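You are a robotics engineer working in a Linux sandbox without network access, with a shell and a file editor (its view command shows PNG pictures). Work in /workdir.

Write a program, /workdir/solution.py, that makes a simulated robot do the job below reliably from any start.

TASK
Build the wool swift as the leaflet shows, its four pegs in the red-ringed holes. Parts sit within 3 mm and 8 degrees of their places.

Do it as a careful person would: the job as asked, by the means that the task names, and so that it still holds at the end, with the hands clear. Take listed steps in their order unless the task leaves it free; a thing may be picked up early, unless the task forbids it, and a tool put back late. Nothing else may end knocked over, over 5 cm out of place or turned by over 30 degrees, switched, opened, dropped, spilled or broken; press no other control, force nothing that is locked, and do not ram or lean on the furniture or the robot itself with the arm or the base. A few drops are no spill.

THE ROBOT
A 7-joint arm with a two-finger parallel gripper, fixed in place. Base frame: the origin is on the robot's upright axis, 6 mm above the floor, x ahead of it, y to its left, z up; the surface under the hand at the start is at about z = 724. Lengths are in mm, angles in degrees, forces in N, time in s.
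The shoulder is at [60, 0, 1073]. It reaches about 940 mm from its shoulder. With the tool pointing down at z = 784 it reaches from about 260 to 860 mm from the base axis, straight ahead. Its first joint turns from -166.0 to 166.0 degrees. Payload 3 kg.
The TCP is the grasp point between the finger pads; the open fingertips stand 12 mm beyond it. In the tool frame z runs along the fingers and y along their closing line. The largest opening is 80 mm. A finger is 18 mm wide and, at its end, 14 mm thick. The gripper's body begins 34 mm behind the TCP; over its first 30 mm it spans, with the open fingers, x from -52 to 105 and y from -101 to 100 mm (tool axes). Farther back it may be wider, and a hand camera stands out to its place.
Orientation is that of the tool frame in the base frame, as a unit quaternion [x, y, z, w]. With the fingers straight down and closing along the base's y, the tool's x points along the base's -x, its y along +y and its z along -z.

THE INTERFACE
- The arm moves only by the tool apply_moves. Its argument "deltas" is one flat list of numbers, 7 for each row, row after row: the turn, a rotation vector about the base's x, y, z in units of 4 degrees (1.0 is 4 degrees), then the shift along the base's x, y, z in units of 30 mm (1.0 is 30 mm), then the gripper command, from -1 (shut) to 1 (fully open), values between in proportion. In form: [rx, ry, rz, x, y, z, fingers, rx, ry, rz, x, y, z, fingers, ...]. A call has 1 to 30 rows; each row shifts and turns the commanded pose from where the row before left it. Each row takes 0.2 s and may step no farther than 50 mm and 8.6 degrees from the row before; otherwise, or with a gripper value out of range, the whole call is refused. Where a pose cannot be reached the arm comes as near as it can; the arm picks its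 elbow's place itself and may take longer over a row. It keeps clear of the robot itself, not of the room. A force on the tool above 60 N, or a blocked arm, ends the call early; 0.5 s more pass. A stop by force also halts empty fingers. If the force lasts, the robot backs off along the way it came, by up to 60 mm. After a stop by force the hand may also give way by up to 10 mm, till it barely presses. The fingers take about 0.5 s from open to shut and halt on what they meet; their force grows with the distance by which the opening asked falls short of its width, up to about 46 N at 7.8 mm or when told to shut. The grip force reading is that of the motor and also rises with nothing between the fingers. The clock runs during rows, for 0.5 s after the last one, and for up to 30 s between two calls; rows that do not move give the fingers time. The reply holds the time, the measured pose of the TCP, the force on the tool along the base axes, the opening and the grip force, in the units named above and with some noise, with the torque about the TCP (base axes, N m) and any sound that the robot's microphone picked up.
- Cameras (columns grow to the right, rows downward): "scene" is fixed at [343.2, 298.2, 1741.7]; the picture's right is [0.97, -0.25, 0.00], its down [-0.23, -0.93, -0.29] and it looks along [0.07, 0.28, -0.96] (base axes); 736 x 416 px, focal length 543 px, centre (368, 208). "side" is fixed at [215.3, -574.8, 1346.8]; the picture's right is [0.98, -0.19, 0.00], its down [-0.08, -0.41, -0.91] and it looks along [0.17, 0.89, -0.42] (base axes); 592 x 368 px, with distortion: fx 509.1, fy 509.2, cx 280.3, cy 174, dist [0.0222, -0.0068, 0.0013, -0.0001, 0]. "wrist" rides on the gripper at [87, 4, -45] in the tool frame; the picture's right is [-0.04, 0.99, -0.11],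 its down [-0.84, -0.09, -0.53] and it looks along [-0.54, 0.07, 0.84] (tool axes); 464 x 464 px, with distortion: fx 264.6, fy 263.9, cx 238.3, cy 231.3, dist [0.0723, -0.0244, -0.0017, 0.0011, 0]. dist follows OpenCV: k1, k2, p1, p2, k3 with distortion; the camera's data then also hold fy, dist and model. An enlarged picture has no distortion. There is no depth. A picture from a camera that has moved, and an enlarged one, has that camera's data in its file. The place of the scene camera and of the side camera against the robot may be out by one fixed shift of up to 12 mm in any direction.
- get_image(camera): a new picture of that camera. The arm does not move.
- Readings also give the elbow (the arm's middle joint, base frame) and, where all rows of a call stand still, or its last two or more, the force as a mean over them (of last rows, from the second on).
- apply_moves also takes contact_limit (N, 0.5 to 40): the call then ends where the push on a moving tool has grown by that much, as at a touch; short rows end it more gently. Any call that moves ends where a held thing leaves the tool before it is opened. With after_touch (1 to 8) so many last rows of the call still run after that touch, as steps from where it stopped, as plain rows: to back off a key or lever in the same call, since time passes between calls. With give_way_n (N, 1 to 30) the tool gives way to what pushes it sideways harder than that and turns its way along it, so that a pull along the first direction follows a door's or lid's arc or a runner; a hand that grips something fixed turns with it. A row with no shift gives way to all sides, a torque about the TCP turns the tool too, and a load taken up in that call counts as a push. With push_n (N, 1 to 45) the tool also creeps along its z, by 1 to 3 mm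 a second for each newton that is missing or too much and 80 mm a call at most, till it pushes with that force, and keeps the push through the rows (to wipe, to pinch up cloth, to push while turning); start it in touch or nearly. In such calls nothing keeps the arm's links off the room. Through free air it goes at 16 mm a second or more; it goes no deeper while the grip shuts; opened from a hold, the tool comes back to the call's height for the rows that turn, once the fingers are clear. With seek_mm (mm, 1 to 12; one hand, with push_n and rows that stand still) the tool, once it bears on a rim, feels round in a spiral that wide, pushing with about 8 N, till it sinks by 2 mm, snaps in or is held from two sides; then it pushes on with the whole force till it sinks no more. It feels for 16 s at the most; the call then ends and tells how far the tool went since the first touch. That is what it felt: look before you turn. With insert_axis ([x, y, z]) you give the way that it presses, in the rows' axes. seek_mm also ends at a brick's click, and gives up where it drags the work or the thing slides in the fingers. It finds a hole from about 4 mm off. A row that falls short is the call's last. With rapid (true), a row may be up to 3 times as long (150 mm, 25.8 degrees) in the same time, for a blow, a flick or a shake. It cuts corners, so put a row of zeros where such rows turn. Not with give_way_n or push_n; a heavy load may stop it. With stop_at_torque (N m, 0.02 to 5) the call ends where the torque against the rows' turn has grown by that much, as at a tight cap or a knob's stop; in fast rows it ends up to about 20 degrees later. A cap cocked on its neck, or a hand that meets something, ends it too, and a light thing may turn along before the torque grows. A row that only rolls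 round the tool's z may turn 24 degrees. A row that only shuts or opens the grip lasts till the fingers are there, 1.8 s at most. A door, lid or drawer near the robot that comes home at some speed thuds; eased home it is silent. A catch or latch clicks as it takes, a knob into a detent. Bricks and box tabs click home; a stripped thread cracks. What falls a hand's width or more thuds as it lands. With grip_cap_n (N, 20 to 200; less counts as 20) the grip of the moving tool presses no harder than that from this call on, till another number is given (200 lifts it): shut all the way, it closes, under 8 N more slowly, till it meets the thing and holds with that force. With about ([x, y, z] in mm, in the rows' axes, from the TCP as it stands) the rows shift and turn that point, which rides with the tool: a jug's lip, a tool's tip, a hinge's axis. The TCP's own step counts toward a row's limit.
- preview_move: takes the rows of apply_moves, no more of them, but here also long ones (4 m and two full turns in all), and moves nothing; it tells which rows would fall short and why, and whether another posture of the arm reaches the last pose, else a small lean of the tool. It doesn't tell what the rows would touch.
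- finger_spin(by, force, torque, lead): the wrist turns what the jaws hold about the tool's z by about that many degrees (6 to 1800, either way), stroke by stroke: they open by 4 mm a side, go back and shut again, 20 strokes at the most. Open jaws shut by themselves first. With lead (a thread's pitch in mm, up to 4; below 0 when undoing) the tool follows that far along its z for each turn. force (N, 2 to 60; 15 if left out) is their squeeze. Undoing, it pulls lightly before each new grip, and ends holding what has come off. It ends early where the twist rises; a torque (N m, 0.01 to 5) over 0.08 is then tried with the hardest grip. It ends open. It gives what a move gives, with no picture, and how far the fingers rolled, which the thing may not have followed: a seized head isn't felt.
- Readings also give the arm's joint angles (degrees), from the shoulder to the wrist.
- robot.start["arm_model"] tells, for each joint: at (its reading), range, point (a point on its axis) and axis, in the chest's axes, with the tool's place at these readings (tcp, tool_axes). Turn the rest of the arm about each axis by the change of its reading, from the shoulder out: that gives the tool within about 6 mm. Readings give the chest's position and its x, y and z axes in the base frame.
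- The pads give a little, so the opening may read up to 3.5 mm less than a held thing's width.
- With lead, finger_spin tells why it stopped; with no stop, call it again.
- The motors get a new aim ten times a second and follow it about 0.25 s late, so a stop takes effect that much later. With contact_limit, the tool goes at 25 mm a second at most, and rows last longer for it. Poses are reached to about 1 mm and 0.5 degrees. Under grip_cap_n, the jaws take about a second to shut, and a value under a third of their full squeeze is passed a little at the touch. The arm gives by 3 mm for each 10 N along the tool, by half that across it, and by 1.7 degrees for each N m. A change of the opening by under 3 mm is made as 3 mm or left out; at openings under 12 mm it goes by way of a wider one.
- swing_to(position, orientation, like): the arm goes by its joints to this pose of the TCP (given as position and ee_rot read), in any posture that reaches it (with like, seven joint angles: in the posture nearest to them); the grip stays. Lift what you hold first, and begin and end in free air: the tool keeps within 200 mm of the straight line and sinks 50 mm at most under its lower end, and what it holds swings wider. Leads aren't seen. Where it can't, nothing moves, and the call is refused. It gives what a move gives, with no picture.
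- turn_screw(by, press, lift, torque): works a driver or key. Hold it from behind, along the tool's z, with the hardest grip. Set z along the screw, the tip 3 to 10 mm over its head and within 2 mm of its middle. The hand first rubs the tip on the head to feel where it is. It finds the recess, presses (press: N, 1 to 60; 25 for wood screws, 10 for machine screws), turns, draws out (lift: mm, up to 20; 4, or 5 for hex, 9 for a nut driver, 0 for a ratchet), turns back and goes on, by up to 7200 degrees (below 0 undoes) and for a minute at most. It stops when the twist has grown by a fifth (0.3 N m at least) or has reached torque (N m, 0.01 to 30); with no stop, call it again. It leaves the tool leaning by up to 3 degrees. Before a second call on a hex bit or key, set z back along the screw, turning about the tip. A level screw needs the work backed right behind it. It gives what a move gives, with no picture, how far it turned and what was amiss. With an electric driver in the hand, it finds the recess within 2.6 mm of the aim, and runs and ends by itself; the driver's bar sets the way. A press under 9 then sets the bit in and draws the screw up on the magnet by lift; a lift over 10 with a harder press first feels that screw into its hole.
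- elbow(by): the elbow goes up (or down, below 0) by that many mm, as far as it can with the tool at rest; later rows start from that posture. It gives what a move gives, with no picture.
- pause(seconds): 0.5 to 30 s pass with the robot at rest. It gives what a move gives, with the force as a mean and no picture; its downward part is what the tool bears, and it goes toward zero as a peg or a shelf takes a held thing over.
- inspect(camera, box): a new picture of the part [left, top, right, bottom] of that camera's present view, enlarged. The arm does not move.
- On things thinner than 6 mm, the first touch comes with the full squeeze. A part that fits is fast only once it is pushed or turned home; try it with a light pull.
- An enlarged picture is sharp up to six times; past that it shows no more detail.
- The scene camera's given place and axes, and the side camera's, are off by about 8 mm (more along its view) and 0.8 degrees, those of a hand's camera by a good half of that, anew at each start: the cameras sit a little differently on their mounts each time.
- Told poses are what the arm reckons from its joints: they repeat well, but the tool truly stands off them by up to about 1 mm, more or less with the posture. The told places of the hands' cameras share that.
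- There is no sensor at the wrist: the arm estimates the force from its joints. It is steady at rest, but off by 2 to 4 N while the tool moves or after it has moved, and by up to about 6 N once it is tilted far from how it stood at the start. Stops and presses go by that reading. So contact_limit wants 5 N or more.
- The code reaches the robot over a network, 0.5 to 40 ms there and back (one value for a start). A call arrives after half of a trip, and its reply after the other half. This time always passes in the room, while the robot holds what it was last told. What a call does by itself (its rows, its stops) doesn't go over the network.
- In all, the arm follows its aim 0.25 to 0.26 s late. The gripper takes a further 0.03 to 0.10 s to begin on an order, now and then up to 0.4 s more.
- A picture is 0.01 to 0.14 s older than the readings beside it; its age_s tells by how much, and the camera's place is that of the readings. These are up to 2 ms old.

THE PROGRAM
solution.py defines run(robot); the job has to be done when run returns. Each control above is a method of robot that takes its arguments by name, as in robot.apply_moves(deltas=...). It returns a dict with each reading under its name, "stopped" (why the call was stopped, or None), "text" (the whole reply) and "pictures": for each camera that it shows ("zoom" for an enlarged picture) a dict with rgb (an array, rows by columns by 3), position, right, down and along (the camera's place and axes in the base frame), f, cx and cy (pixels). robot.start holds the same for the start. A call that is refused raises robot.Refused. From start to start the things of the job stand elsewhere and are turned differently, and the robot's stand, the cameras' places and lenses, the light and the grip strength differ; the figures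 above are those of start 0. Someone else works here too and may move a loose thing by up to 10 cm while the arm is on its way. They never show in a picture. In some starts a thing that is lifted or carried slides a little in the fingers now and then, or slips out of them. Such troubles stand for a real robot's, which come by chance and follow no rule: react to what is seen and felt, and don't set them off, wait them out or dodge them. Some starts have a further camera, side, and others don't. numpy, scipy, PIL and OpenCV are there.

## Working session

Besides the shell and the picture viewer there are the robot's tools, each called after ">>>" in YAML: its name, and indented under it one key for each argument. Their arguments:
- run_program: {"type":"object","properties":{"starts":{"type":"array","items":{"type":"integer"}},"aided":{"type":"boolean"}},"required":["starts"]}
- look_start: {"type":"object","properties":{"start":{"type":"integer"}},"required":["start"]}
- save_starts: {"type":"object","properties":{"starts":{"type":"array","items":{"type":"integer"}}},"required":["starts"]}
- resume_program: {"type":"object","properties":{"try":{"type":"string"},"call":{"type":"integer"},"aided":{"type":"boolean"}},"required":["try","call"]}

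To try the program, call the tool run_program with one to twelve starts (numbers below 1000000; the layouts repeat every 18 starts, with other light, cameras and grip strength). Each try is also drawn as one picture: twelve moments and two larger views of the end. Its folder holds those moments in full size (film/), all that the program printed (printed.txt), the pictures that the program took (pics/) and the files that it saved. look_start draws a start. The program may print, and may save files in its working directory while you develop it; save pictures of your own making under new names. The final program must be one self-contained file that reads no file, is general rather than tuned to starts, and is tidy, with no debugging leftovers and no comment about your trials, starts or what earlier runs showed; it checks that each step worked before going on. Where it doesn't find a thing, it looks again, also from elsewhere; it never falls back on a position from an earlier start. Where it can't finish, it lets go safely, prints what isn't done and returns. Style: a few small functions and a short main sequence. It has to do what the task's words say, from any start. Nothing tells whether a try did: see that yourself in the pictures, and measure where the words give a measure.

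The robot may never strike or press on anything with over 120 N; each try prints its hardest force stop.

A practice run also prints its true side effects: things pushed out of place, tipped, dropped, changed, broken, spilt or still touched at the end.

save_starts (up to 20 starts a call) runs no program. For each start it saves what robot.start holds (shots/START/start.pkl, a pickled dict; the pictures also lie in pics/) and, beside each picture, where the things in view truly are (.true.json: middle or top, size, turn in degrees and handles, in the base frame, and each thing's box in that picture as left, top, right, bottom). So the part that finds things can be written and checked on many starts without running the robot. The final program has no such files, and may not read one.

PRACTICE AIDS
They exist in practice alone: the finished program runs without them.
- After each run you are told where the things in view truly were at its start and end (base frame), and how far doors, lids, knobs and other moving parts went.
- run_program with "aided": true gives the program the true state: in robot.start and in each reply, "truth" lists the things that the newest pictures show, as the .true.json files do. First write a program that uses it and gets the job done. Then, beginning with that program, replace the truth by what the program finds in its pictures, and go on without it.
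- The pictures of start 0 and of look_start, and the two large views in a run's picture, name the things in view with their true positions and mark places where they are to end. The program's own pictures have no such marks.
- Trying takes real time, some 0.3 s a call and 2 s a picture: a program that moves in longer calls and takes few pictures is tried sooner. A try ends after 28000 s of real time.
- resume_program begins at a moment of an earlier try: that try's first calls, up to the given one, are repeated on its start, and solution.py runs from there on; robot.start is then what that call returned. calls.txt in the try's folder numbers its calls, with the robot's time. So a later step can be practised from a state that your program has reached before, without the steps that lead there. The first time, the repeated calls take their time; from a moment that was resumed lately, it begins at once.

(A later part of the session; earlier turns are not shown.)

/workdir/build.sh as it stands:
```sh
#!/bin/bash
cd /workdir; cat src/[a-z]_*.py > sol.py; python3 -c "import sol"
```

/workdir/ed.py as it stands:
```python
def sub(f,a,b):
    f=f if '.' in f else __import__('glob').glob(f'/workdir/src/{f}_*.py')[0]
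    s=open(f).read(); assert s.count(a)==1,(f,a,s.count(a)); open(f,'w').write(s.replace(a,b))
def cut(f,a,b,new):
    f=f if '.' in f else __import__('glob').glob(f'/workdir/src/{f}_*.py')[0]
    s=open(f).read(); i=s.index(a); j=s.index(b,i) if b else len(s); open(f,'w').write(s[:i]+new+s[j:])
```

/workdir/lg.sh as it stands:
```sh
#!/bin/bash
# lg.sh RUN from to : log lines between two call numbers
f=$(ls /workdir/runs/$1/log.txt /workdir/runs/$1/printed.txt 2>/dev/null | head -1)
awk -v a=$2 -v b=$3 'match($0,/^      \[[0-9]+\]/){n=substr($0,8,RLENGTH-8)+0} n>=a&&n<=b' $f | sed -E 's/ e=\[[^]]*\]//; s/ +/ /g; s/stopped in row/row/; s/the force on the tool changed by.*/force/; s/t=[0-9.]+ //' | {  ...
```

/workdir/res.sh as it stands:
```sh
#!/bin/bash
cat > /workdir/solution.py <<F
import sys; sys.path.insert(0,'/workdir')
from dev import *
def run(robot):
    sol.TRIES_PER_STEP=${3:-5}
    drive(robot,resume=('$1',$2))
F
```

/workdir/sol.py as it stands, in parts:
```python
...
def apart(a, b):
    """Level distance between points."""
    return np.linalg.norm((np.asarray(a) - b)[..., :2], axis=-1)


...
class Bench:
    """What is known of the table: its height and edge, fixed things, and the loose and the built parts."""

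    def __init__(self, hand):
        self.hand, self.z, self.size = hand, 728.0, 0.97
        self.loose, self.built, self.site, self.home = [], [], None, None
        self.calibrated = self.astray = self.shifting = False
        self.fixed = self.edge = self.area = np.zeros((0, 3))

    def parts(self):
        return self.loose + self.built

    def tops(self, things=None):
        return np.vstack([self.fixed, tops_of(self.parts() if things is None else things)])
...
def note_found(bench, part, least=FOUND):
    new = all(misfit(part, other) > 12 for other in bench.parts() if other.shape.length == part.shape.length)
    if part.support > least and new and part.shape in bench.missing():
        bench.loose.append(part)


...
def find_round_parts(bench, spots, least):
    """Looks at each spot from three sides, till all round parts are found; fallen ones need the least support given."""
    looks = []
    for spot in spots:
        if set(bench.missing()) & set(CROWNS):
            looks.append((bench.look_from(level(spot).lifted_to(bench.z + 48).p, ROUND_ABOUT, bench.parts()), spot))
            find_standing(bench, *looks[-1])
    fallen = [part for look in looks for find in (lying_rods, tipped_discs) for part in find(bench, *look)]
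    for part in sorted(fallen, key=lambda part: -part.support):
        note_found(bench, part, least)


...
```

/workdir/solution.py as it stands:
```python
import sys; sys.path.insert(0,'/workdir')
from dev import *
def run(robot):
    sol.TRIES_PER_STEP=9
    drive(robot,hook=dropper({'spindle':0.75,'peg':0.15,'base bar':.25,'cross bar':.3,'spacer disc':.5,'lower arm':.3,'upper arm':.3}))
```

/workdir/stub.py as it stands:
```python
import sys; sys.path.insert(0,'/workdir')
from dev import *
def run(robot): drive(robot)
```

View /tmp/s.png

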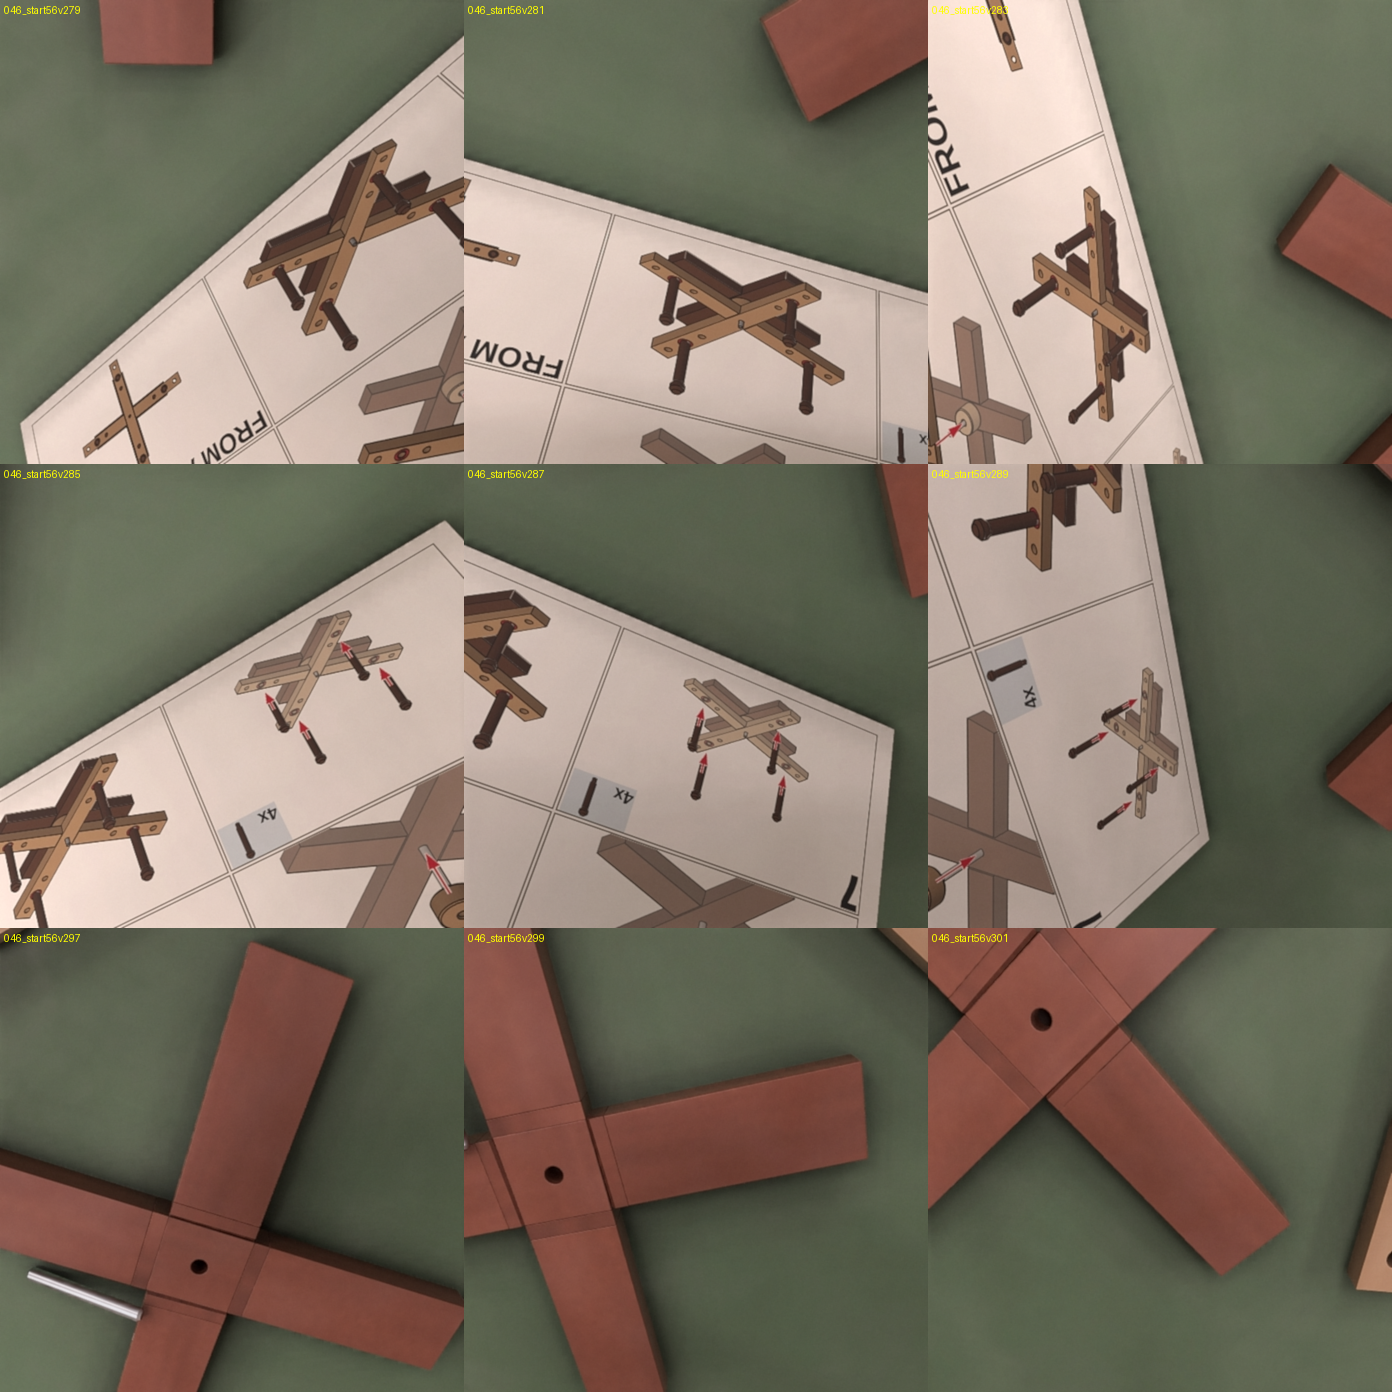

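```bash
cd /workdir && cp -r src src_v7 && python - <<'E'
from ed import *
sub('d',"self.fixed = self.edge = self.area = np.zeros((0, 3))","self.fixed = self.edge = self.area = self.tried = np.zeros((0, 3))")
sub('d','''    for part in sorted(fallen, key=lambda part: -part.support):
        note_found(bench, part, least)
''','''    for part in sorted(fallen, key=lambda part: 0.1 * np.sum(apart(bench.tried, part.middle) < 30) - part.support):
        note_found(bench, part, least)
    bench.tried = np.vstack([bench.tried, *(part.middle for part in fallen if part in bench.loose)])
''')
sub('d','''    """Looks at each spot from three sides, till all round parts are found; fallen ones need the least support given."""
''','''    """Looks at each spot from three sides, till all round parts are found.

    Fallen ones need the least support given; places that were tried before come later.
    """
''')
E
./build.sh; awk 'length>120' sol.py; ./res.sh 046_start56 136 9
```

```text
(no output)
```

>>> resume_program:
  try: "046_start56"
  call: 136

```text
start 56: the program ran to its end; ended at 868 s after 402 calls; force stops 0; side effects: none; picture: runs/047_start56/film.png
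truly, at the start (base frame, mm): 
truly, at the end (base frame, mm): swift base bar middle [370.0, 612.0, 737.0], turned 170.0 degrees; swift cross bar middle [370.0, 612.0, 737.0], turned 80.0 degrees; steel spindle middle [370.0, 612.0, 762.0], turned -119.0 degrees; swift spacer disc middle [370.0, 612.0, 756.0], turned -99.0 degrees; swift arm middle [370.0, 612.0, 774.0], turned 170.0 degrees; swift arm middle [370.0, 612.0, 774.0], turned -100.0 degrees; swift peg middle [393.0, 742.0, 818.0], turned 149.0 degrees; swift peg middle [348.0, 482.0, 818.0], turned -88.0 degrees; swift peg middle [241.0, 635.0, 818.0], turned 7.0 degrees; swift peg middle [501.0, 589.0, 818.0], turned -32.0 degrees
built 10 misfit 0.8 off [1.0] |
```

```bash
cd /workdir && ./res.sh 046_start57 295 9
```

```text
(no output)
```

>>> resume_program:
  try: "046_start57"
  call: 295

```text
start 57: the program ran to its end; ended at 998 s after 259 calls; force stops 0; side effects: none; picture: runs/048_start57/film.png
truly, at the start (base frame, mm): 
truly, at the end (base frame, mm): 
built 3 misfit 0 off [] | 323:there is no room to take and fit spacer disc | 349:there is no room to take and fit spacer disc | 376:there is no room to take and fit spacer disc | 402:there is no room to take and fit spacer disc | 443:there is no room to take and fit spacer disc | 471:there is no room to take and fit spacer disc | 497:there is no room to take and fit spacer disc | 524:there is no room to take and fit spacer disc | 550:there is no room to take and fit spacer disc
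```

```bash
cd /workdir && ./res.sh 046_start53 175 9
```

```text
(no output)
```

>>> resume_program:
  try: "046_start53"
  call: 175

```text
start 53: the program ran to its end; ended at 1028 s after 442 calls; force stops 0; side effects: none; picture: runs/049_start53/film.png
truly, at the start (base frame, mm): 
truly, at the end (base frame, mm): swift base bar middle [504.0, 308.0, 746.0], turned 107.0 degrees; swift cross bar middle [504.0, 308.0, 746.0], turned -163.0 degrees; steel spindle middle [504.0, 308.0, 775.0], turned -40.0 degrees; swift spacer disc middle [503.0, 308.0, 767.0], turned 174.0 degrees; swift arm middle [505.0, 308.0, 787.0], turned 107.0 degrees; swift arm middle [505.0, 309.0, 787.0], turned 17.0 degrees; swift peg middle [364.0, 267.0, 838.0], turned 50.0 degrees; swift peg middle [647.0, 351.0, 837.0], turned -15.0 degrees; swift peg middle [548.0, 167.0, 837.0], turned -45.0 degrees; swift peg middle [462.0, 451.0, 837.0], turned -84.0 degrees
built 10 misfit 1.3 off [1.4] | 267:arm did not get to [543. 321. 752.] (stopped in row 6: force
```

```bash
cd /workdir && ./build.sh && cp stub.py solution.py
```

```text
(no output)
```

>>> run_program:
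  starts: [200,201,202,203,204,205,206,207,208,209,210,211]

```text
start 200: the program ran to its end; ended at 479 s after 342 calls; force stops 0; side effects: none; picture: runs/050_start200/film.png
truly, at the start (base frame, mm): 
truly, at the end (base frame, mm): swift base bar middle [399.0, 559.0, 737.0], turned 170.0 degrees; swift cross bar middle [399.0, 560.0, 737.0], turned 80.0 degrees; steel spindle middle [399.0, 559.0, 762.0], turned -13.0 degrees; swift spacer disc middle [399.0, 559.0, 756.0], turned -99.0 degrees; swift arm middle [398.0, 559.0, 774.0], turned 169.0 degrees; swift arm middle [398.0, 559.0, 774.0], turned -101.0 degrees; swift peg middle [422.0, 689.0, 818.0], turned -13.0 degrees; swift peg middle [374.0, 429.0, 818.0], turned -103.0 degrees; swift peg middle [268.0, 584.0, 818.0], turned 6.0 degrees; swift peg middle [528.0, 535.0, 818.0], turned -26.0 degrees
built 10 misfit 1.4 off [0.8] |

start 201: the program ran to its end; ended at 472 s after 317 calls; force stops 0; side effects: none; picture: runs/050_start201/film.png
truly, at the start (base frame, mm): 
truly, at the end (base frame, mm): swift base bar middle [435.0, 385.0, 734.0], turned -19.0 degrees; swift cross bar middle [435.0, 385.0, 734.0], turned 71.0 degrees; steel spindle middle [435.0, 385.0, 761.0], turned -8.0 degrees; swift spacer disc middle [435.0, 386.0, 754.0], turned 175.0 degrees; swift arm middle [436.0, 386.0, 773.0], turned -21.0 degrees; swift arm middle [436.0, 386.0, 773.0], turned 69.0 degrees; swift peg middle [386.0, 256.0, 820.0], turned 47.0 degrees; swift peg middle [485.0, 516.0, 820.0], turned 1.0 degrees; swift peg middle [305.0, 434.0, 820.0], turned -67.0 degrees; swift peg middle [567.0, 337.0, 820.0], turned -25.0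 degrees
built 10 misfit 1.0 off [0.8] |

start 202: the program ran to its end; ended at 710 s after 462 calls; force stops 0; side effects: none; picture: runs/050_start202/film.png
truly, at the start (base frame, mm): swift base bar middle [306.0, 540.0, 733.0], turned 109.0 degrees; swift cross bar middle [491.0, 625.0, 733.0], turned -67.0 degrees; steel spindle middle [592.0, 242.0, 760.0], turned -46.0 degrees; swift spacer disc middle [569.0, 380.0, 733.0], turned -140.0 degrees; swift arm middle [260.0, 757.0, 732.0], turned 53.0 degrees; swift arm middle [105.0, 786.0, 732.0], turned 42.0 degrees; swift peg middle [635.0, 351.0, 781.0], turned -27.0 degrees; swift peg middle [678.0, 290.0, 781.0], turned -46.0 degrees; swift peg middle [665.0, 380.0, 781.0], turned -54.0 degrees; swift peg middle [717.0, 328.0, 781.0], turned -46.0 degrees
truly, at the end (base frame, mm): swift base bar middle [379.0, 580.0, 733.0], turned 109.0 degrees; swift cross bar middle [379.0, 580.0, 733.0], turned 19.0 degrees; steel spindle middle [379.0, 580.0, 759.0], turned -12.0 degrees; swift spacer disc middle [379.0, 579.0, 752.0], turned 23.0 degrees; swift arm middle [379.0, 579.0, 771.0], turned -71.0 degrees; swift arm middle [378.0, 579.0, 771.0], turned -161.0 degrees; swift peg middle [247.0, 534.0, 818.0], turned 21.0 degrees; swift peg middle [333.0, 710.0, 818.0], turned 4.0 degrees; swift peg middle [509.0, 624.0, 818.0], turned -20.0 degrees; swift peg middle [425.0, 448.0, 818.0], turned -116.0 degrees
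built 10 misfit 1.0 off [1.1] | 155:spacer disc slipped | 299:upper arm slipped

start 203: the program ran to its end; ended at 499 s after 343 calls; force stops 0; side effects: none; picture: runs/050_start203/film.png
truly, at the start (base frame, mm): swift base bar middle [799.0, -63.0, 746.0], turned 46.0 degrees; swift cross bar middle [717.0, 365.0, 746.0], turned 171.0 degrees; steel spindle middle [568.0, -340.0, 773.0], turned -95.0 degrees; swift spacer disc middle [729.0, -471.0, 746.0], turned -41.0 degrees; swift arm middle [708.0, 264.0, 745.0], turned 7.0 degrees; swift arm middle [481.0, -272.0, 745.0], turned 82.0 degrees; swift peg middle [666.0, -323.0, 793.0], turned -95.0 degrees; swift peg middle [662.0, -373.0, 793.0], turned -95.0 degrees; swift peg middle [719.0, -327.0, 793.0], turned -95.0 degrees; swift peg middle [715.0, -377.0, 793.0], turned -95.0 degrees
truly, at the end (base frame, mm): swift base bar middle [721.0, -80.0, 746.0], turned -50.0 degrees; swift cross bar middle [721.0, -80.0, 746.0], turned 40.0 degrees; steel spindle middle [722.0, -80.0, 772.0], turned -62.0 degrees; swift spacer disc middle [722.0, -81.0, 765.0], turned -122.0 degrees; swift arm middle [722.0, -81.0, 783.0], turned -51.0 degrees; swift arm middle [722.0, -81.0, 783.0], turned -141.0 degrees; swift peg middle [827.0, 5.0, 829.0], turned -56.0 degrees; swift peg middle [618.0, -167.0, 829.0], turned -152.0 degrees; swift peg middle [808.0, -185.0, 829.0], turned -86.0 degrees; swift peg middle [636.0, 24.0, 829.0], turned -103.0 degrees
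built 10 misfit 0.9 off [0.8] |

start 204: the program ran to its end; ended at 509 s after 342 calls; force stops 0; side effects: none; picture: runs/050_start204/film.png
truly, at the start (base frame, mm): 
truly, at the end (base frame, mm): swift base bar middle [382.0, 516.0, 747.0], turned -131.0 degrees; swift cross bar middle [381.0, 516.0, 747.0], turned -41.0 degrees; steel spindle middle [381.0, 516.0, 773.0], turned -19.0 degrees; swift spacer disc middle [380.0, 516.0, 766.0], turned 68.0 degrees; swift arm middle [381.0, 516.0, 785.0], turned 49.0 degrees; swift arm middle [381.0, 516.0, 785.0], turned -41.0 degrees; swift peg middle [485.0, 425.0, 832.0], turned -37.0 degrees; swift peg middle [276.0, 607.0, 832.0], turned -77.0 degrees; swift peg middle [289.0, 411.0, 832.0], turned -18.0 degrees; swift peg middle [472.0, 620.0, 832.0], turned -62.0 degrees
built 10 misfit 0.7 off [1.1] | 156:lower arm slipped

start 205: the program ran to its end; ended at 463 s after 313 calls; force stops 0; side effects: none; picture: runs/050_start205/film.png
truly, at the start (base frame, mm): swift base bar middle [369.0, 482.0, 742.0], turned -145.0 degrees; swift cross bar middle [526.0, 295.0, 742.0], turned 59.0 degrees; steel spindle middle [582.0, 178.0, 768.0], turned -51.0 degrees; swift spacer disc middle [595.0, 36.0, 742.0], turned -72.0 degrees; swift arm middle [303.0, 694.0, 741.0], turned 33.0 degrees; swift arm middle [181.0, 757.0, 741.0], turned 44.0 degrees; swift peg middle [642.0, 257.0, 787.0], turned -51.0 degrees; swift peg middle [673.0, 220.0, 787.0], turned -51.0 degrees; swift peg middle [682.0, 290.0, 787.0], turned -51.0 degrees; swift peg middle [713.0, 252.0, 787.0], turned -51.0 degrees; wool swift leaflet middle [643.0, 597.0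, 871.0], turned -53.0 degrees
truly, at the end (base frame, mm): swift base bar middle [369.0, 483.0, 742.0], turned -145.0 degrees; swift cross bar middle [369.0, 482.0, 742.0], turned 125.0 degrees; steel spindle middle [369.0, 483.0, 767.0], turned -21.0 degrees; swift spacer disc middle [369.0, 483.0, 760.0], turned -23.0 degrees; swift arm middle [369.0, 483.0, 778.0], turned 34.0 degrees; swift arm middle [369.0, 484.0, 778.0], turned -56.0 degrees; swift peg middle [443.0, 376.0, 822.0], turned -31.0 degrees; swift peg middle [296.0, 592.0, 822.0], turned -77.0 degrees; swift peg middle [261.0, 409.0, 822.0], turned -30.0 degrees; swift peg middle [477.0, 557.0, 822.0], turned -67.0 degrees
built 10 misfit 1.0 off [0.6] |

start 206: the program ran to its end; ended at 522 s after 355 calls; force stops 0; side effects: none; picture: runs/050_start206/film.png
truly, at the start (base frame, mm): 
truly, at the end (base frame, mm): swift base bar middle [261.0, 579.0, 744.0], turned -41.0 degrees; swift cross bar middle [260.0, 579.0, 744.0], turned -131.0 degrees; steel spindle middle [260.0, 579.0, 770.0], turned -7.0 degrees; swift spacer disc middle [260.0, 579.0, 763.0], turned 72.0 degrees; swift arm middle [260.0, 579.0, 782.0], turned -41.0 degrees; swift arm middle [260.0, 579.0, 782.0], turned -131.0 degrees; swift peg middle [364.0, 487.0, 829.0], turned 0.0 degrees; swift peg middle [156.0, 670.0, 829.0], turned 15.0 degrees; swift peg middle [352.0, 683.0, 829.0], turned -8.0 degrees; swift peg middle [168.0, 475.0, 829.0], turned -79.0 degrees
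built 10 misfit 0.9 off [1.8, 0.8] |

start 207: the program ran to its end; ended at 506 s after 345 calls; force stops 0; side effects: none; picture: runs/050_start207/film.png
truly, at the start (base frame, mm): 
truly, at the end (base frame, mm): swift base bar middle [640.0, -20.0, 744.0], turned -50.0 degrees; swift cross bar middle [640.0, -20.0, 744.0], turned -140.0 degrees; steel spindle middle [640.0, -20.0, 771.0], turned -55.0 degrees; swift spacer disc middle [641.0, -21.0, 764.0], turned 26.0 degrees; swift arm middle [640.0, -20.0, 783.0], turned -50.0 degrees; swift arm middle [640.0, -20.0, 783.0], turned -140.0 degrees; swift peg middle [744.0, 68.0, 829.0], turned -55.0 degrees; swift peg middle [535.0, -109.0, 829.0], turned -161.0 degrees; swift peg middle [728.0, -126.0, 829.0], turned -86.0 degrees; swift peg middle [552.0, 85.0, 829.0], turned -117.0 degrees
built 10 misfit 0.7 off [0.4] |

start 208: the program ran to its end; ended at 561 s after 365 calls; force stops 0; side effects: none; picture: runs/050_start208/film.png
truly, at the start (base frame, mm): 
truly, at the end (base frame, mm): swift base bar middle [320.0, 580.0, 744.0], turned 180.0 degrees; swift cross bar middle [320.0, 580.0, 744.0], turned 89.0 degrees; steel spindle middle [319.0, 581.0, 772.0], turned 6.0 degrees; swift spacer disc middle [319.0, 581.0, 765.0], turned -160.0 degrees; swift arm middle [319.0, 580.0, 784.0], turned 180.0 degrees; swift arm middle [319.0, 580.0, 784.0], turned -91.0 degrees; swift peg middle [462.0, 579.0, 832.0], turned 35.0 degrees; swift peg middle [177.0, 581.0, 832.0], turned 4.0 degrees; swift peg middle [317.0, 437.0, 832.0], turned -26.0 degrees; swift peg middle [320.0, 722.0, 832.0], turned -83.0 degrees
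built 10 misfit 0.8 off [0.8] | 74:arm did not get to [234. 455. 751.] (stopped in row 6: force

start 209: the program ran to its end; ended at 611 s after 400 calls; force stops 0; side effects: none; picture: runs/050_start209/film.png
truly, at the start (base frame, mm): 
truly, at the end (base frame, mm): swift base bar middle [321.0, 580.0, 737.0], turned -141.0 degrees; swift cross bar middle [320.0, 580.0, 737.0], turned -51.0 degrees; steel spindle middle [321.0, 580.0, 764.0], turned 5.0 degrees; swift spacer disc middle [321.0, 580.0, 757.0], turned -35.0 degrees; swift arm middle [321.0, 581.0, 777.0], turned 39.0 degrees; swift arm middle [321.0, 581.0, 777.0], turned -51.0 degrees; swift peg middle [412.0, 470.0, 825.0], turned -11.0 degrees; swift peg middle [230.0, 693.0, 825.0], turned -76.0 degrees; swift peg middle [432.0, 672.0, 826.0], turned 51.0 degrees; swift peg middle [210.0, 490.0, 826.0], turned 16.0 degrees
built 10 misfit 0.9 off [0.7] | 79:arm did not get to [371. 500. 741.] (stopped in row 7: force | 188:spacer disc slipped

start 210: the program ran to its end; ended at 512 s after 346 calls; force stops 0; side effects: none; picture: runs/050_start210/film.png
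truly, at the start (base frame, mm): 
truly, at the end (base frame, mm): swift base bar middle [379.0, 497.0, 742.0], turned 27.0 degrees; swift cross bar middle [379.0, 497.0, 742.0], turned 117.0 degrees; steel spindle middle [379.0, 497.0, 767.0], turned -7.0 degrees; swift spacer disc middle [379.0, 497.0, 760.0], turned 43.0 degrees; swift arm middle [380.0, 497.0, 778.0], turned 26.0 degrees; swift arm middle [380.0, 496.0, 778.0], turned -63.0 degrees; swift peg middle [263.0, 438.0, 823.0], turned 38.0 degrees; swift peg middle [321.0, 613.0, 823.0], turned 27.0 degrees; swift peg middle [497.0, 555.0, 823.0], turned -38.0 degrees; swift peg middle [439.0, 380.0, 822.0], turned -34.0 degrees
built 10 misfit 1.0 off [0.8] | 108:spindle slipped

start 211: the program ran to its end; ended at 483 s after 334 calls; force stops 0; side effects: none; picture: runs/050_start211/film.png
truly, at the start (base frame, mm): 
truly, at the end (base frame, mm): swift base bar middle [399.0, 519.0, 741.0], turned -130.0 degrees; swift cross bar middle [399.0, 519.0, 741.0], turned -40.0 degrees; steel spindle middle [399.0, 519.0, 770.0], turned -13.0 degrees; swift spacer disc middle [399.0, 520.0, 762.0], turned 121.0 degrees; swift arm middle [398.0, 519.0, 783.0], turned 50.0 degrees; swift arm middle [398.0, 519.0, 783.0], turned -40.0 degrees; swift peg middle [511.0, 423.0, 833.0], turned -29.0 degrees; swift peg middle [285.0, 615.0, 833.0], turned -74.0 degrees; swift peg middle [302.0, 406.0, 833.0], turned -14.0 degrees; swift peg middle [494.0, 632.0, 833.0], turned -60.0 degrees
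built 10 misfit 1.0 off [1.3] |
```

```bash
cd /workdir && ./lg.sh 050_start208 62 82 | cut -c1-190; echo; ./lg.sh 050_start209 66 86 | cut -c1-190
```

```text
 [62] apply n=10 p=[607.7, 389.6, 943.2] F=[-1.1, -0.4, -0.8] w=80.1 
 fit#12 find_standing [59, 61, 63] peg p=[650.8 373.5 739.23] yaw=0.0 tilsup=0.97 d=[-1.8 0.2 0.03] [0. 0. 0.]
 fit#13 find_standing [59, 61, 63] peg p=[610.23 407.55 739.22] yaw=0.0 tilsup=0.96 d=[-0.37 -0.75 0.02] [0. 0. 0.]
 fit#14 find_standing [59, 61, 63] peg p=[614.85 330.48 739.22] yaw=0.0 tilsup=0.95 d=[-0.65 0.58 0.02] [0. 0. 0.]
 fit#15 find_standing [59, 61, 63] peg p=[553.11 373.58 739.22] yaw=0.0 tilsup=0.90 d=[ 0.61 -0.42 0.02] [0. 0. 0.]
 fit#16 find_standing [59, 61, 63] peg p=[565.96 392.63 739.2 ] yaw=0.0 tilsup=0.35 d=[ 1.56 -0.27 0. ] [0. 0. 0.]
 fit#17 find_standing [59, 61, 63] peg p=[576.09 372.25 739.2 ] yaw=0.0 tilsup=0.24 d=[-0.91 2.45 0. ] [0. 0. 0.]
 fit#18 find_standing [59, 61, 63] peg p=[587.94 409.33 739.2 ] yaw=0.0 tilsup=0.29 d=[-0.26 -0.37 -0. ] [0. 0. 0.]
 fit#19 find_standing [59, 61, 63] spindle p=[568.22 358.82 739.2 ] yaw=0.0 tilsup=0.30 d=[-0.38 -0.48 0. ] [0. 0. 0.]
 fit#20 find_standing [59, 61, 63] spindle p=[568.83 372.24 739.2 ] yaw=0.0 tilsup=0.38 d=[-0.47 -0.36 -0. ] [0. 0. 0.]
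 fit#21 find_standing [59, 61, 63] spindle p=[558.62 388.16 739.2 ] yaw=0.0 tilsup=0.39 d=[-0.18 -0.54 -0. ] [0. 0. 0.]
 fit#22 find_standing [59, 61, 63] spindle p=[541.42 368.7 739.2 ] yaw=0.0 tilsup=0.41 d=[-0.58 0.3 0. ] [0. 0. 0.]
 fit#23 find_standing [59, 61, 63] spacer disc p=[550.07 395.33 735.2 ] yaw=0.0 tilsup=0.12 d=[0.37 0.33 0. ] [0. 0. 0.]
 fit#24 find_standing [59, 61, 63] spacer disc p=[577.22 427.69 735.2 ] yaw=0.0 tilsup=0.13 d=[-0.48 1.19 0. ] [0. 0. 0.]
 fit#25 find_standing [59, 61, 63] spacer disc p=[623.96 343.7 735.2 ] yaw=0.0 tilsup=0.09 d=[0.76 0.5 0. ] [0. 0. 0.]
 fit#26 find_standing [59, 61, 63] spacer disc p=[642.5 449.9 735.2] yaw=0.0 tilsup=0.11 d=[-1. -0.4 0. ] [0. 0. 0.]
 [64] apply n=18 p=[548.7, 267.5, 943.5] F=[0.3, -0.9, -1.0] w=80.1 
 [66] apply n=10 p=[548.6, 287.1, 943.1] F=[-0.7, -2.0, -0.3] w=80.1 
 [68] apply n=10 p=[531.7, 296.9, 943.4] F=[1.0, -1.0, -0.7] w=80.1 
 fit#27 find_standing [65, 67, 69] spindle p=[533.5 275.33 739.2 ] yaw=0.0 tilsup=0.77 d=[ 0.9 0.33 -0. ] [0. 0. 0.]
 fit#28 find_standing [65, 67, 69] spindle p=[549.2 337.71 739.2 ] yaw=0.0 tilsup=0.24 d=[-0.9 -0.99 0. ] [0. 0. 0.]
 fit#29 find_standing [65, 67, 69] spindle p=[525.29 271.59 739.2 ] yaw=0.0 tilsup=0.36 d=[-0.31 0.79 0. ] [0. 0. 0.]
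 fit#30 find_standing [65, 67, 69] spindle p=[525.74 280.45 739.2 ] yaw=0.0 tilsup=0.41 d=[0.14 0.55 0. ] [0. 0. 0.]
 fit#31 find_standing [65, 67, 69] spacer disc p=[534.79 275.24 735.2 ] yaw=0.0 tilsup=0.34 d=[-0.61 0.24 0. ] [0. 0. 0.]
 fit#32 find_standing [65, 67, 69] spacer disc p=[452.01 245.56 735.2 ] yaw=0.0 tilsup=0.95 d=[-0.09 0.66 0. ] [0. 0. 0.]
 fit#33 find_standing [65, 67, 69] spacer disc p=[612.53 245.36 735.2 ] yaw=0.0 tilsup=0.06 d=[ 0.13 -0.24 0. ] [0. 0. 0.]
 fit#34 find_standing [65, 67, 69] spacer disc p=[520.26 291.42 735.2 ] yaw=0.0 tilsup=0.20 d=[1.66 2.42 0. ] [0. 0. 0.]
SITE [320.1 580. 735.2] 0.0 5.842340152343005 123.93990969657898
 [70] apply n=17 p=[233.3, 455.2, 860.5] F=[0.0, -1.8, -1.5] w=80.1 
 fit#35 sight [71] base bar p=[192.93 464.55 734.56] yaw=167.4 tilsup=0.99 d=[-0.14 0.05 0.01] [0. 0. 0.]
 [72] apply n=2 p=[233.4, 455.1, 860.5] F=[0.1, -1.9, -1.4] w=57.9 
 [73] apply n=3 p=[234.6, 455.2, 785.0] F=[0.1, -1.0, -2.7] w=57.9 
 [74] apply {'contact_limit': 10} n=10 p=[234.5, 455.6, 769.1] F=[-0.4, -1.1, 0.4] w=58.2 STOP row 6: force
Setback: the arm did not get to [234. 455. 751.] (row 6: force
== call 74: step 0 base bar
 [75] apply n=9 p=[234.3, 455.2, 1085.4] F=[0.2, -1.6, -2.0] w=57.9 
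 [76] swing {'position': [234.3, 455.2, 1085.4], 'orientation': [0.10788587378156204, 0.9941632855011237, 0.0, 0.0], 'like': [69.05870487660046, 0, 0, 110, 0, 70, 81.44562437824908]} n=0 p=[
 [77] apply n=2 p=[234.2, 455.4, 1085.2] F=[0.4, -0.7, -2.2] w=57.9 
 [78] swing {'position': [234.2, 455.4, 1085.2], 'orientation': [0.10801620364591152, 0.9941491335558891, 0.0, 0.0], 'like': [69.07808105114911, 0, 0, 110, 0, 70, 81.4800230434073]} n=0 p=[2
 [79] apply n=2 p=[234.2, 455.4, 1085.2] F=[0.5, -0.7, -2.2] w=80.1 
 [80] apply n=12 p=[246.4, 486.0, 1205.2] F=[0.5, -0.5, -1.1] w=80.1 
 [82] apply n=8 p=[452.2, 342.3, 1205.0] F=[0.4, -2.2, -1.9] w=80.1 

 [67] apply n=10 p=[641.5, 211.6, 935.5] F=[0.4, 0.0, -1.4] w=80.0 
 fit#27 find_standing [64, 66, 68] spindle p=[638.64 193.25 730.9 ] yaw=0.0 tilsup=0.72 d=[ 0.24 -0.05 0. ] [0. 0. 0.]
 fit#28 find_standing [64, 66, 68] spindle p=[631.5 198.74 730.9 ] yaw=0.0 tilsup=0.40 d=[0.8 1.24 0. ] [0. 0. 0.]
 fit#29 find_standing [64, 66, 68] spindle p=[630.13 189.49 730.9 ] yaw=0.0 tilsup=0.35 d=[-0.57 1.09 -0. ] [0. 0. 0.]
 fit#30 find_standing [64, 66, 68] spindle p=[625.1 191.91 730.9 ] yaw=0.0 tilsup=0.13 d=[-0.7 -1.39 0. ] [0. 0. 0.]
 fit#31 find_standing [64, 66, 68] spacer disc p=[639.75 192.75 726.9 ] yaw=0.0 tilsup=0.29 d=[-0.75 1.55 0. ] [0. 0. 0.]
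 fit#32 find_standing [64, 66, 68] spacer disc p=[623.99 206.15 726.9 ] yaw=0.0 tilsup=0.19 d=[-0.41 -0.45 0. ] [0. 0. 0.]
 fit#33 find_standing [64, 66, 68] spacer disc p=[692.58 266.91 726.9 ] yaw=0.0 tilsup=0.04 d=[0.98 2.21 0. ] [0. 0. 0.]
 fit#34 find_standing [64, 66, 68] spacer disc p=[655.81 209.4 726.9 ] yaw=0.0 tilsup=0.18 d=[0.61 1.4 0. ] [0. 0. 0.]
 [69] apply n=16 p=[620.0, 317.9, 935.3] F=[-0.5, -0.4, -0.8] w=80.0 
 [71] apply n=10 p=[620.2, 337.5, 935.7] F=[0.4, 0.6, -1.7] w=80.0 
 [73] apply n=10 p=[603.0, 347.4, 935.3] F=[0.6, 0.3, -0.8] w=80.0 
 fit#35 find_standing [70, 72, 74] spacer disc p=[601.26 329.92 726.9 ] yaw=0.0 tilsup=0.96 d=[-0.34 0.62 0. ] [0. 0. 0.]
 fit#36 find_standing [70, 72, 74] spacer disc p=[685.77 282.23 726.9 ] yaw=0.0 tilsup=0.22 d=[1.57 2.63 0. ] [0. 0. 0.]
 fit#37 find_standing [70, 72, 74] spacer disc p=[523.63 280.59 726.9 ] yaw=0.0 tilsup=0.03 d=[-0.27 0.29 0. ] [0. 0. 0.]
 fit#38 find_standing [70, 72, 74] spacer disc p=[669.32 297.66 726.9 ] yaw=0.0 tilsup=0.17 d=[1.22 2.66 0. ] [0. 0. 0.]
SITE [319.9 580.1 726.9] 40.0 4.4435561370362935 88.14997005462646
 [75] apply n=9 p=[371.8, 499.9, 851.9] F=[0.6, -0.7, -0.8] w=80.0 
 fit#39 sight [76] base bar p=[398.7 468.56 726.29] yaw=130.6 tilsup=0.98 d=[0.46 0.23 0. ] [ 0. 0. -0.05]
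 [77] apply n=2 p=[371.8, 499.8, 851.9] F=[0.3, -0.6, -0.8] w=58.0 
 [78] apply n=3 p=[371.9, 500.1, 776.7] F=[0.3, -0.7, -0.7] w=58.0 
 [79] apply {'contact_limit': 10} n=10 p=[372.3, 500.3, 759.4] F=[0.4, 2.3, 0.7] w=58.2 STOP row 7: force
Setback: the arm did not get to [371. 500. 741.] (row 7: force
== call 79: step 0 base bar
 [80] apply n=9 p=[371.2, 499.8, 1076.7] F=[-0.5, 0.3, -1.5] w=58.0 
 [81] swing {'position': [371.2, 499.8, 1076.7], 'orientation': [0.9079886502128081, -0.41899476259820106, 0.0, 0.0], 'like': [58.07817587170104, 0, 0, 110, 0, 70, -72.37954631224707]} n=0 p
 [82] apply n=2 p=[371.1, 499.8, 1076.4] F=[0.1, 0.6, -1.4] w=58.0 
 [83] swing {'position': [371.1, 499.8, 1076.4], 'orientation': [0.9079886502128081, -0.41899476259820106, 0.0, 0.0], 'like': [58.08643687278818, 0, 0, 110, 0, 70, -72.37128531115994]} n=0 p
 [84] apply n=2 p=[371.1, 499.8, 1076.4] F=[0.0, 0.6, -1.4] w=80.0 
 [85] apply n=11 p=[335.5, 441.6, 1197.0] F=[0.3, 0.3, -1.9] w=80.0 
```

View /workdir/runs/050_start209/film.png

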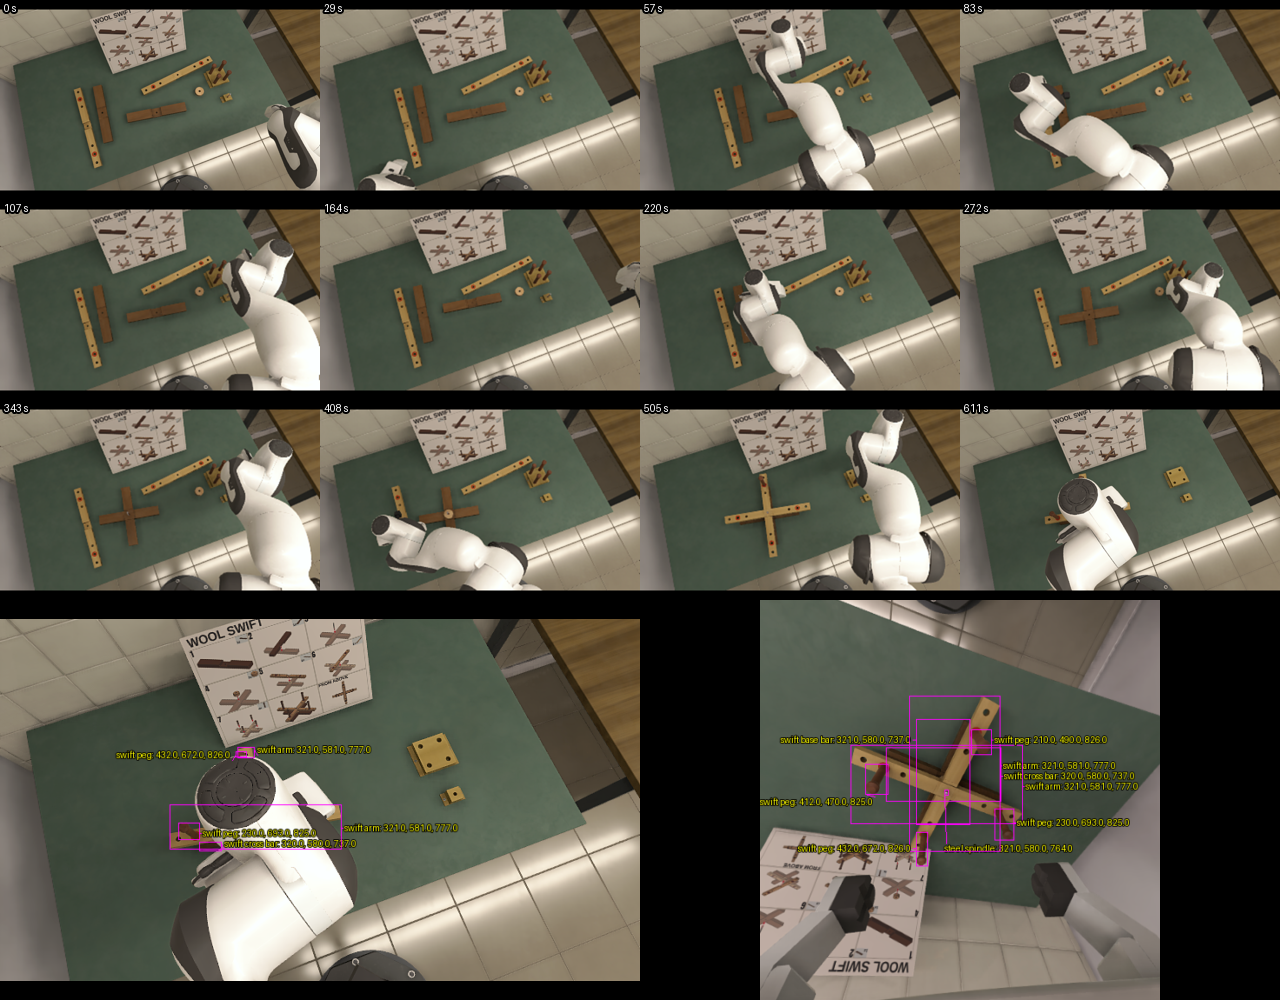

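```bash
cd /workdir && python - <<'E'
from ed import *
sub('d','''    """What is known of the table: its height and edge, fixed things, and the loose and the built parts."""
''','''    """What is known of the table: its height and edge, fixed things, and the loose and the built parts.

    The height `z` and the parts' `size` are rough guesses until they have been measured.
    """
''')
E
./build.sh; python - <<'E'
import ast,re,collections
s=open('/workdir/sol.py').read(); t=ast.parse(s)
names=collections.Counter(re.findall(r'[A-Za-z_]\w*',s))
defs=[n.name for n in ast.walk(t) if isinstance(n,(ast.FunctionDef,ast.ClassDef))]
tops=[x.id for n in t.body if isinstance(n,ast.Assign) for x in ast.walk(n.targets[0]) if isinstance(x,ast.Name)]
imps=[(a.asname or a.name) for n in t.body if isinstance(n,(ast.Import,ast.ImportFrom)) for a in n.names]
print('unused',[d for d in defs+tops+imps if names[d]<2 and not d.startswith('__')])
L=sorted(((n.end_lineno-n.lineno+1,n.name) for n in ast.walk(t) if isinstance(n,ast.FunctionDef)),reverse=True); print(len(L),L[:6])
E
grep -nE 'open\(|pickle|truth|import os|import sys|TODO|debug|start [0-9]' sol.py; grep -n 'print(' sol.py; awk 'length>120' sol.py; cp sol.py solution.py; cp sol.py safe_2.py; wc -l solution.py
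```

```text
unused []
172 [(19, 'search'), (19, 'model_edges'), (19, 'feel_table'), (18, 'survey'), (17, 'take_stock'), (17, 'roomy_sites')]
1582:        print(f"Setback: {setback}")
1662:    print("Not fitted: " + ", ".join(undone) if undone else "The wool swift is built.")
1662 solution.py
```

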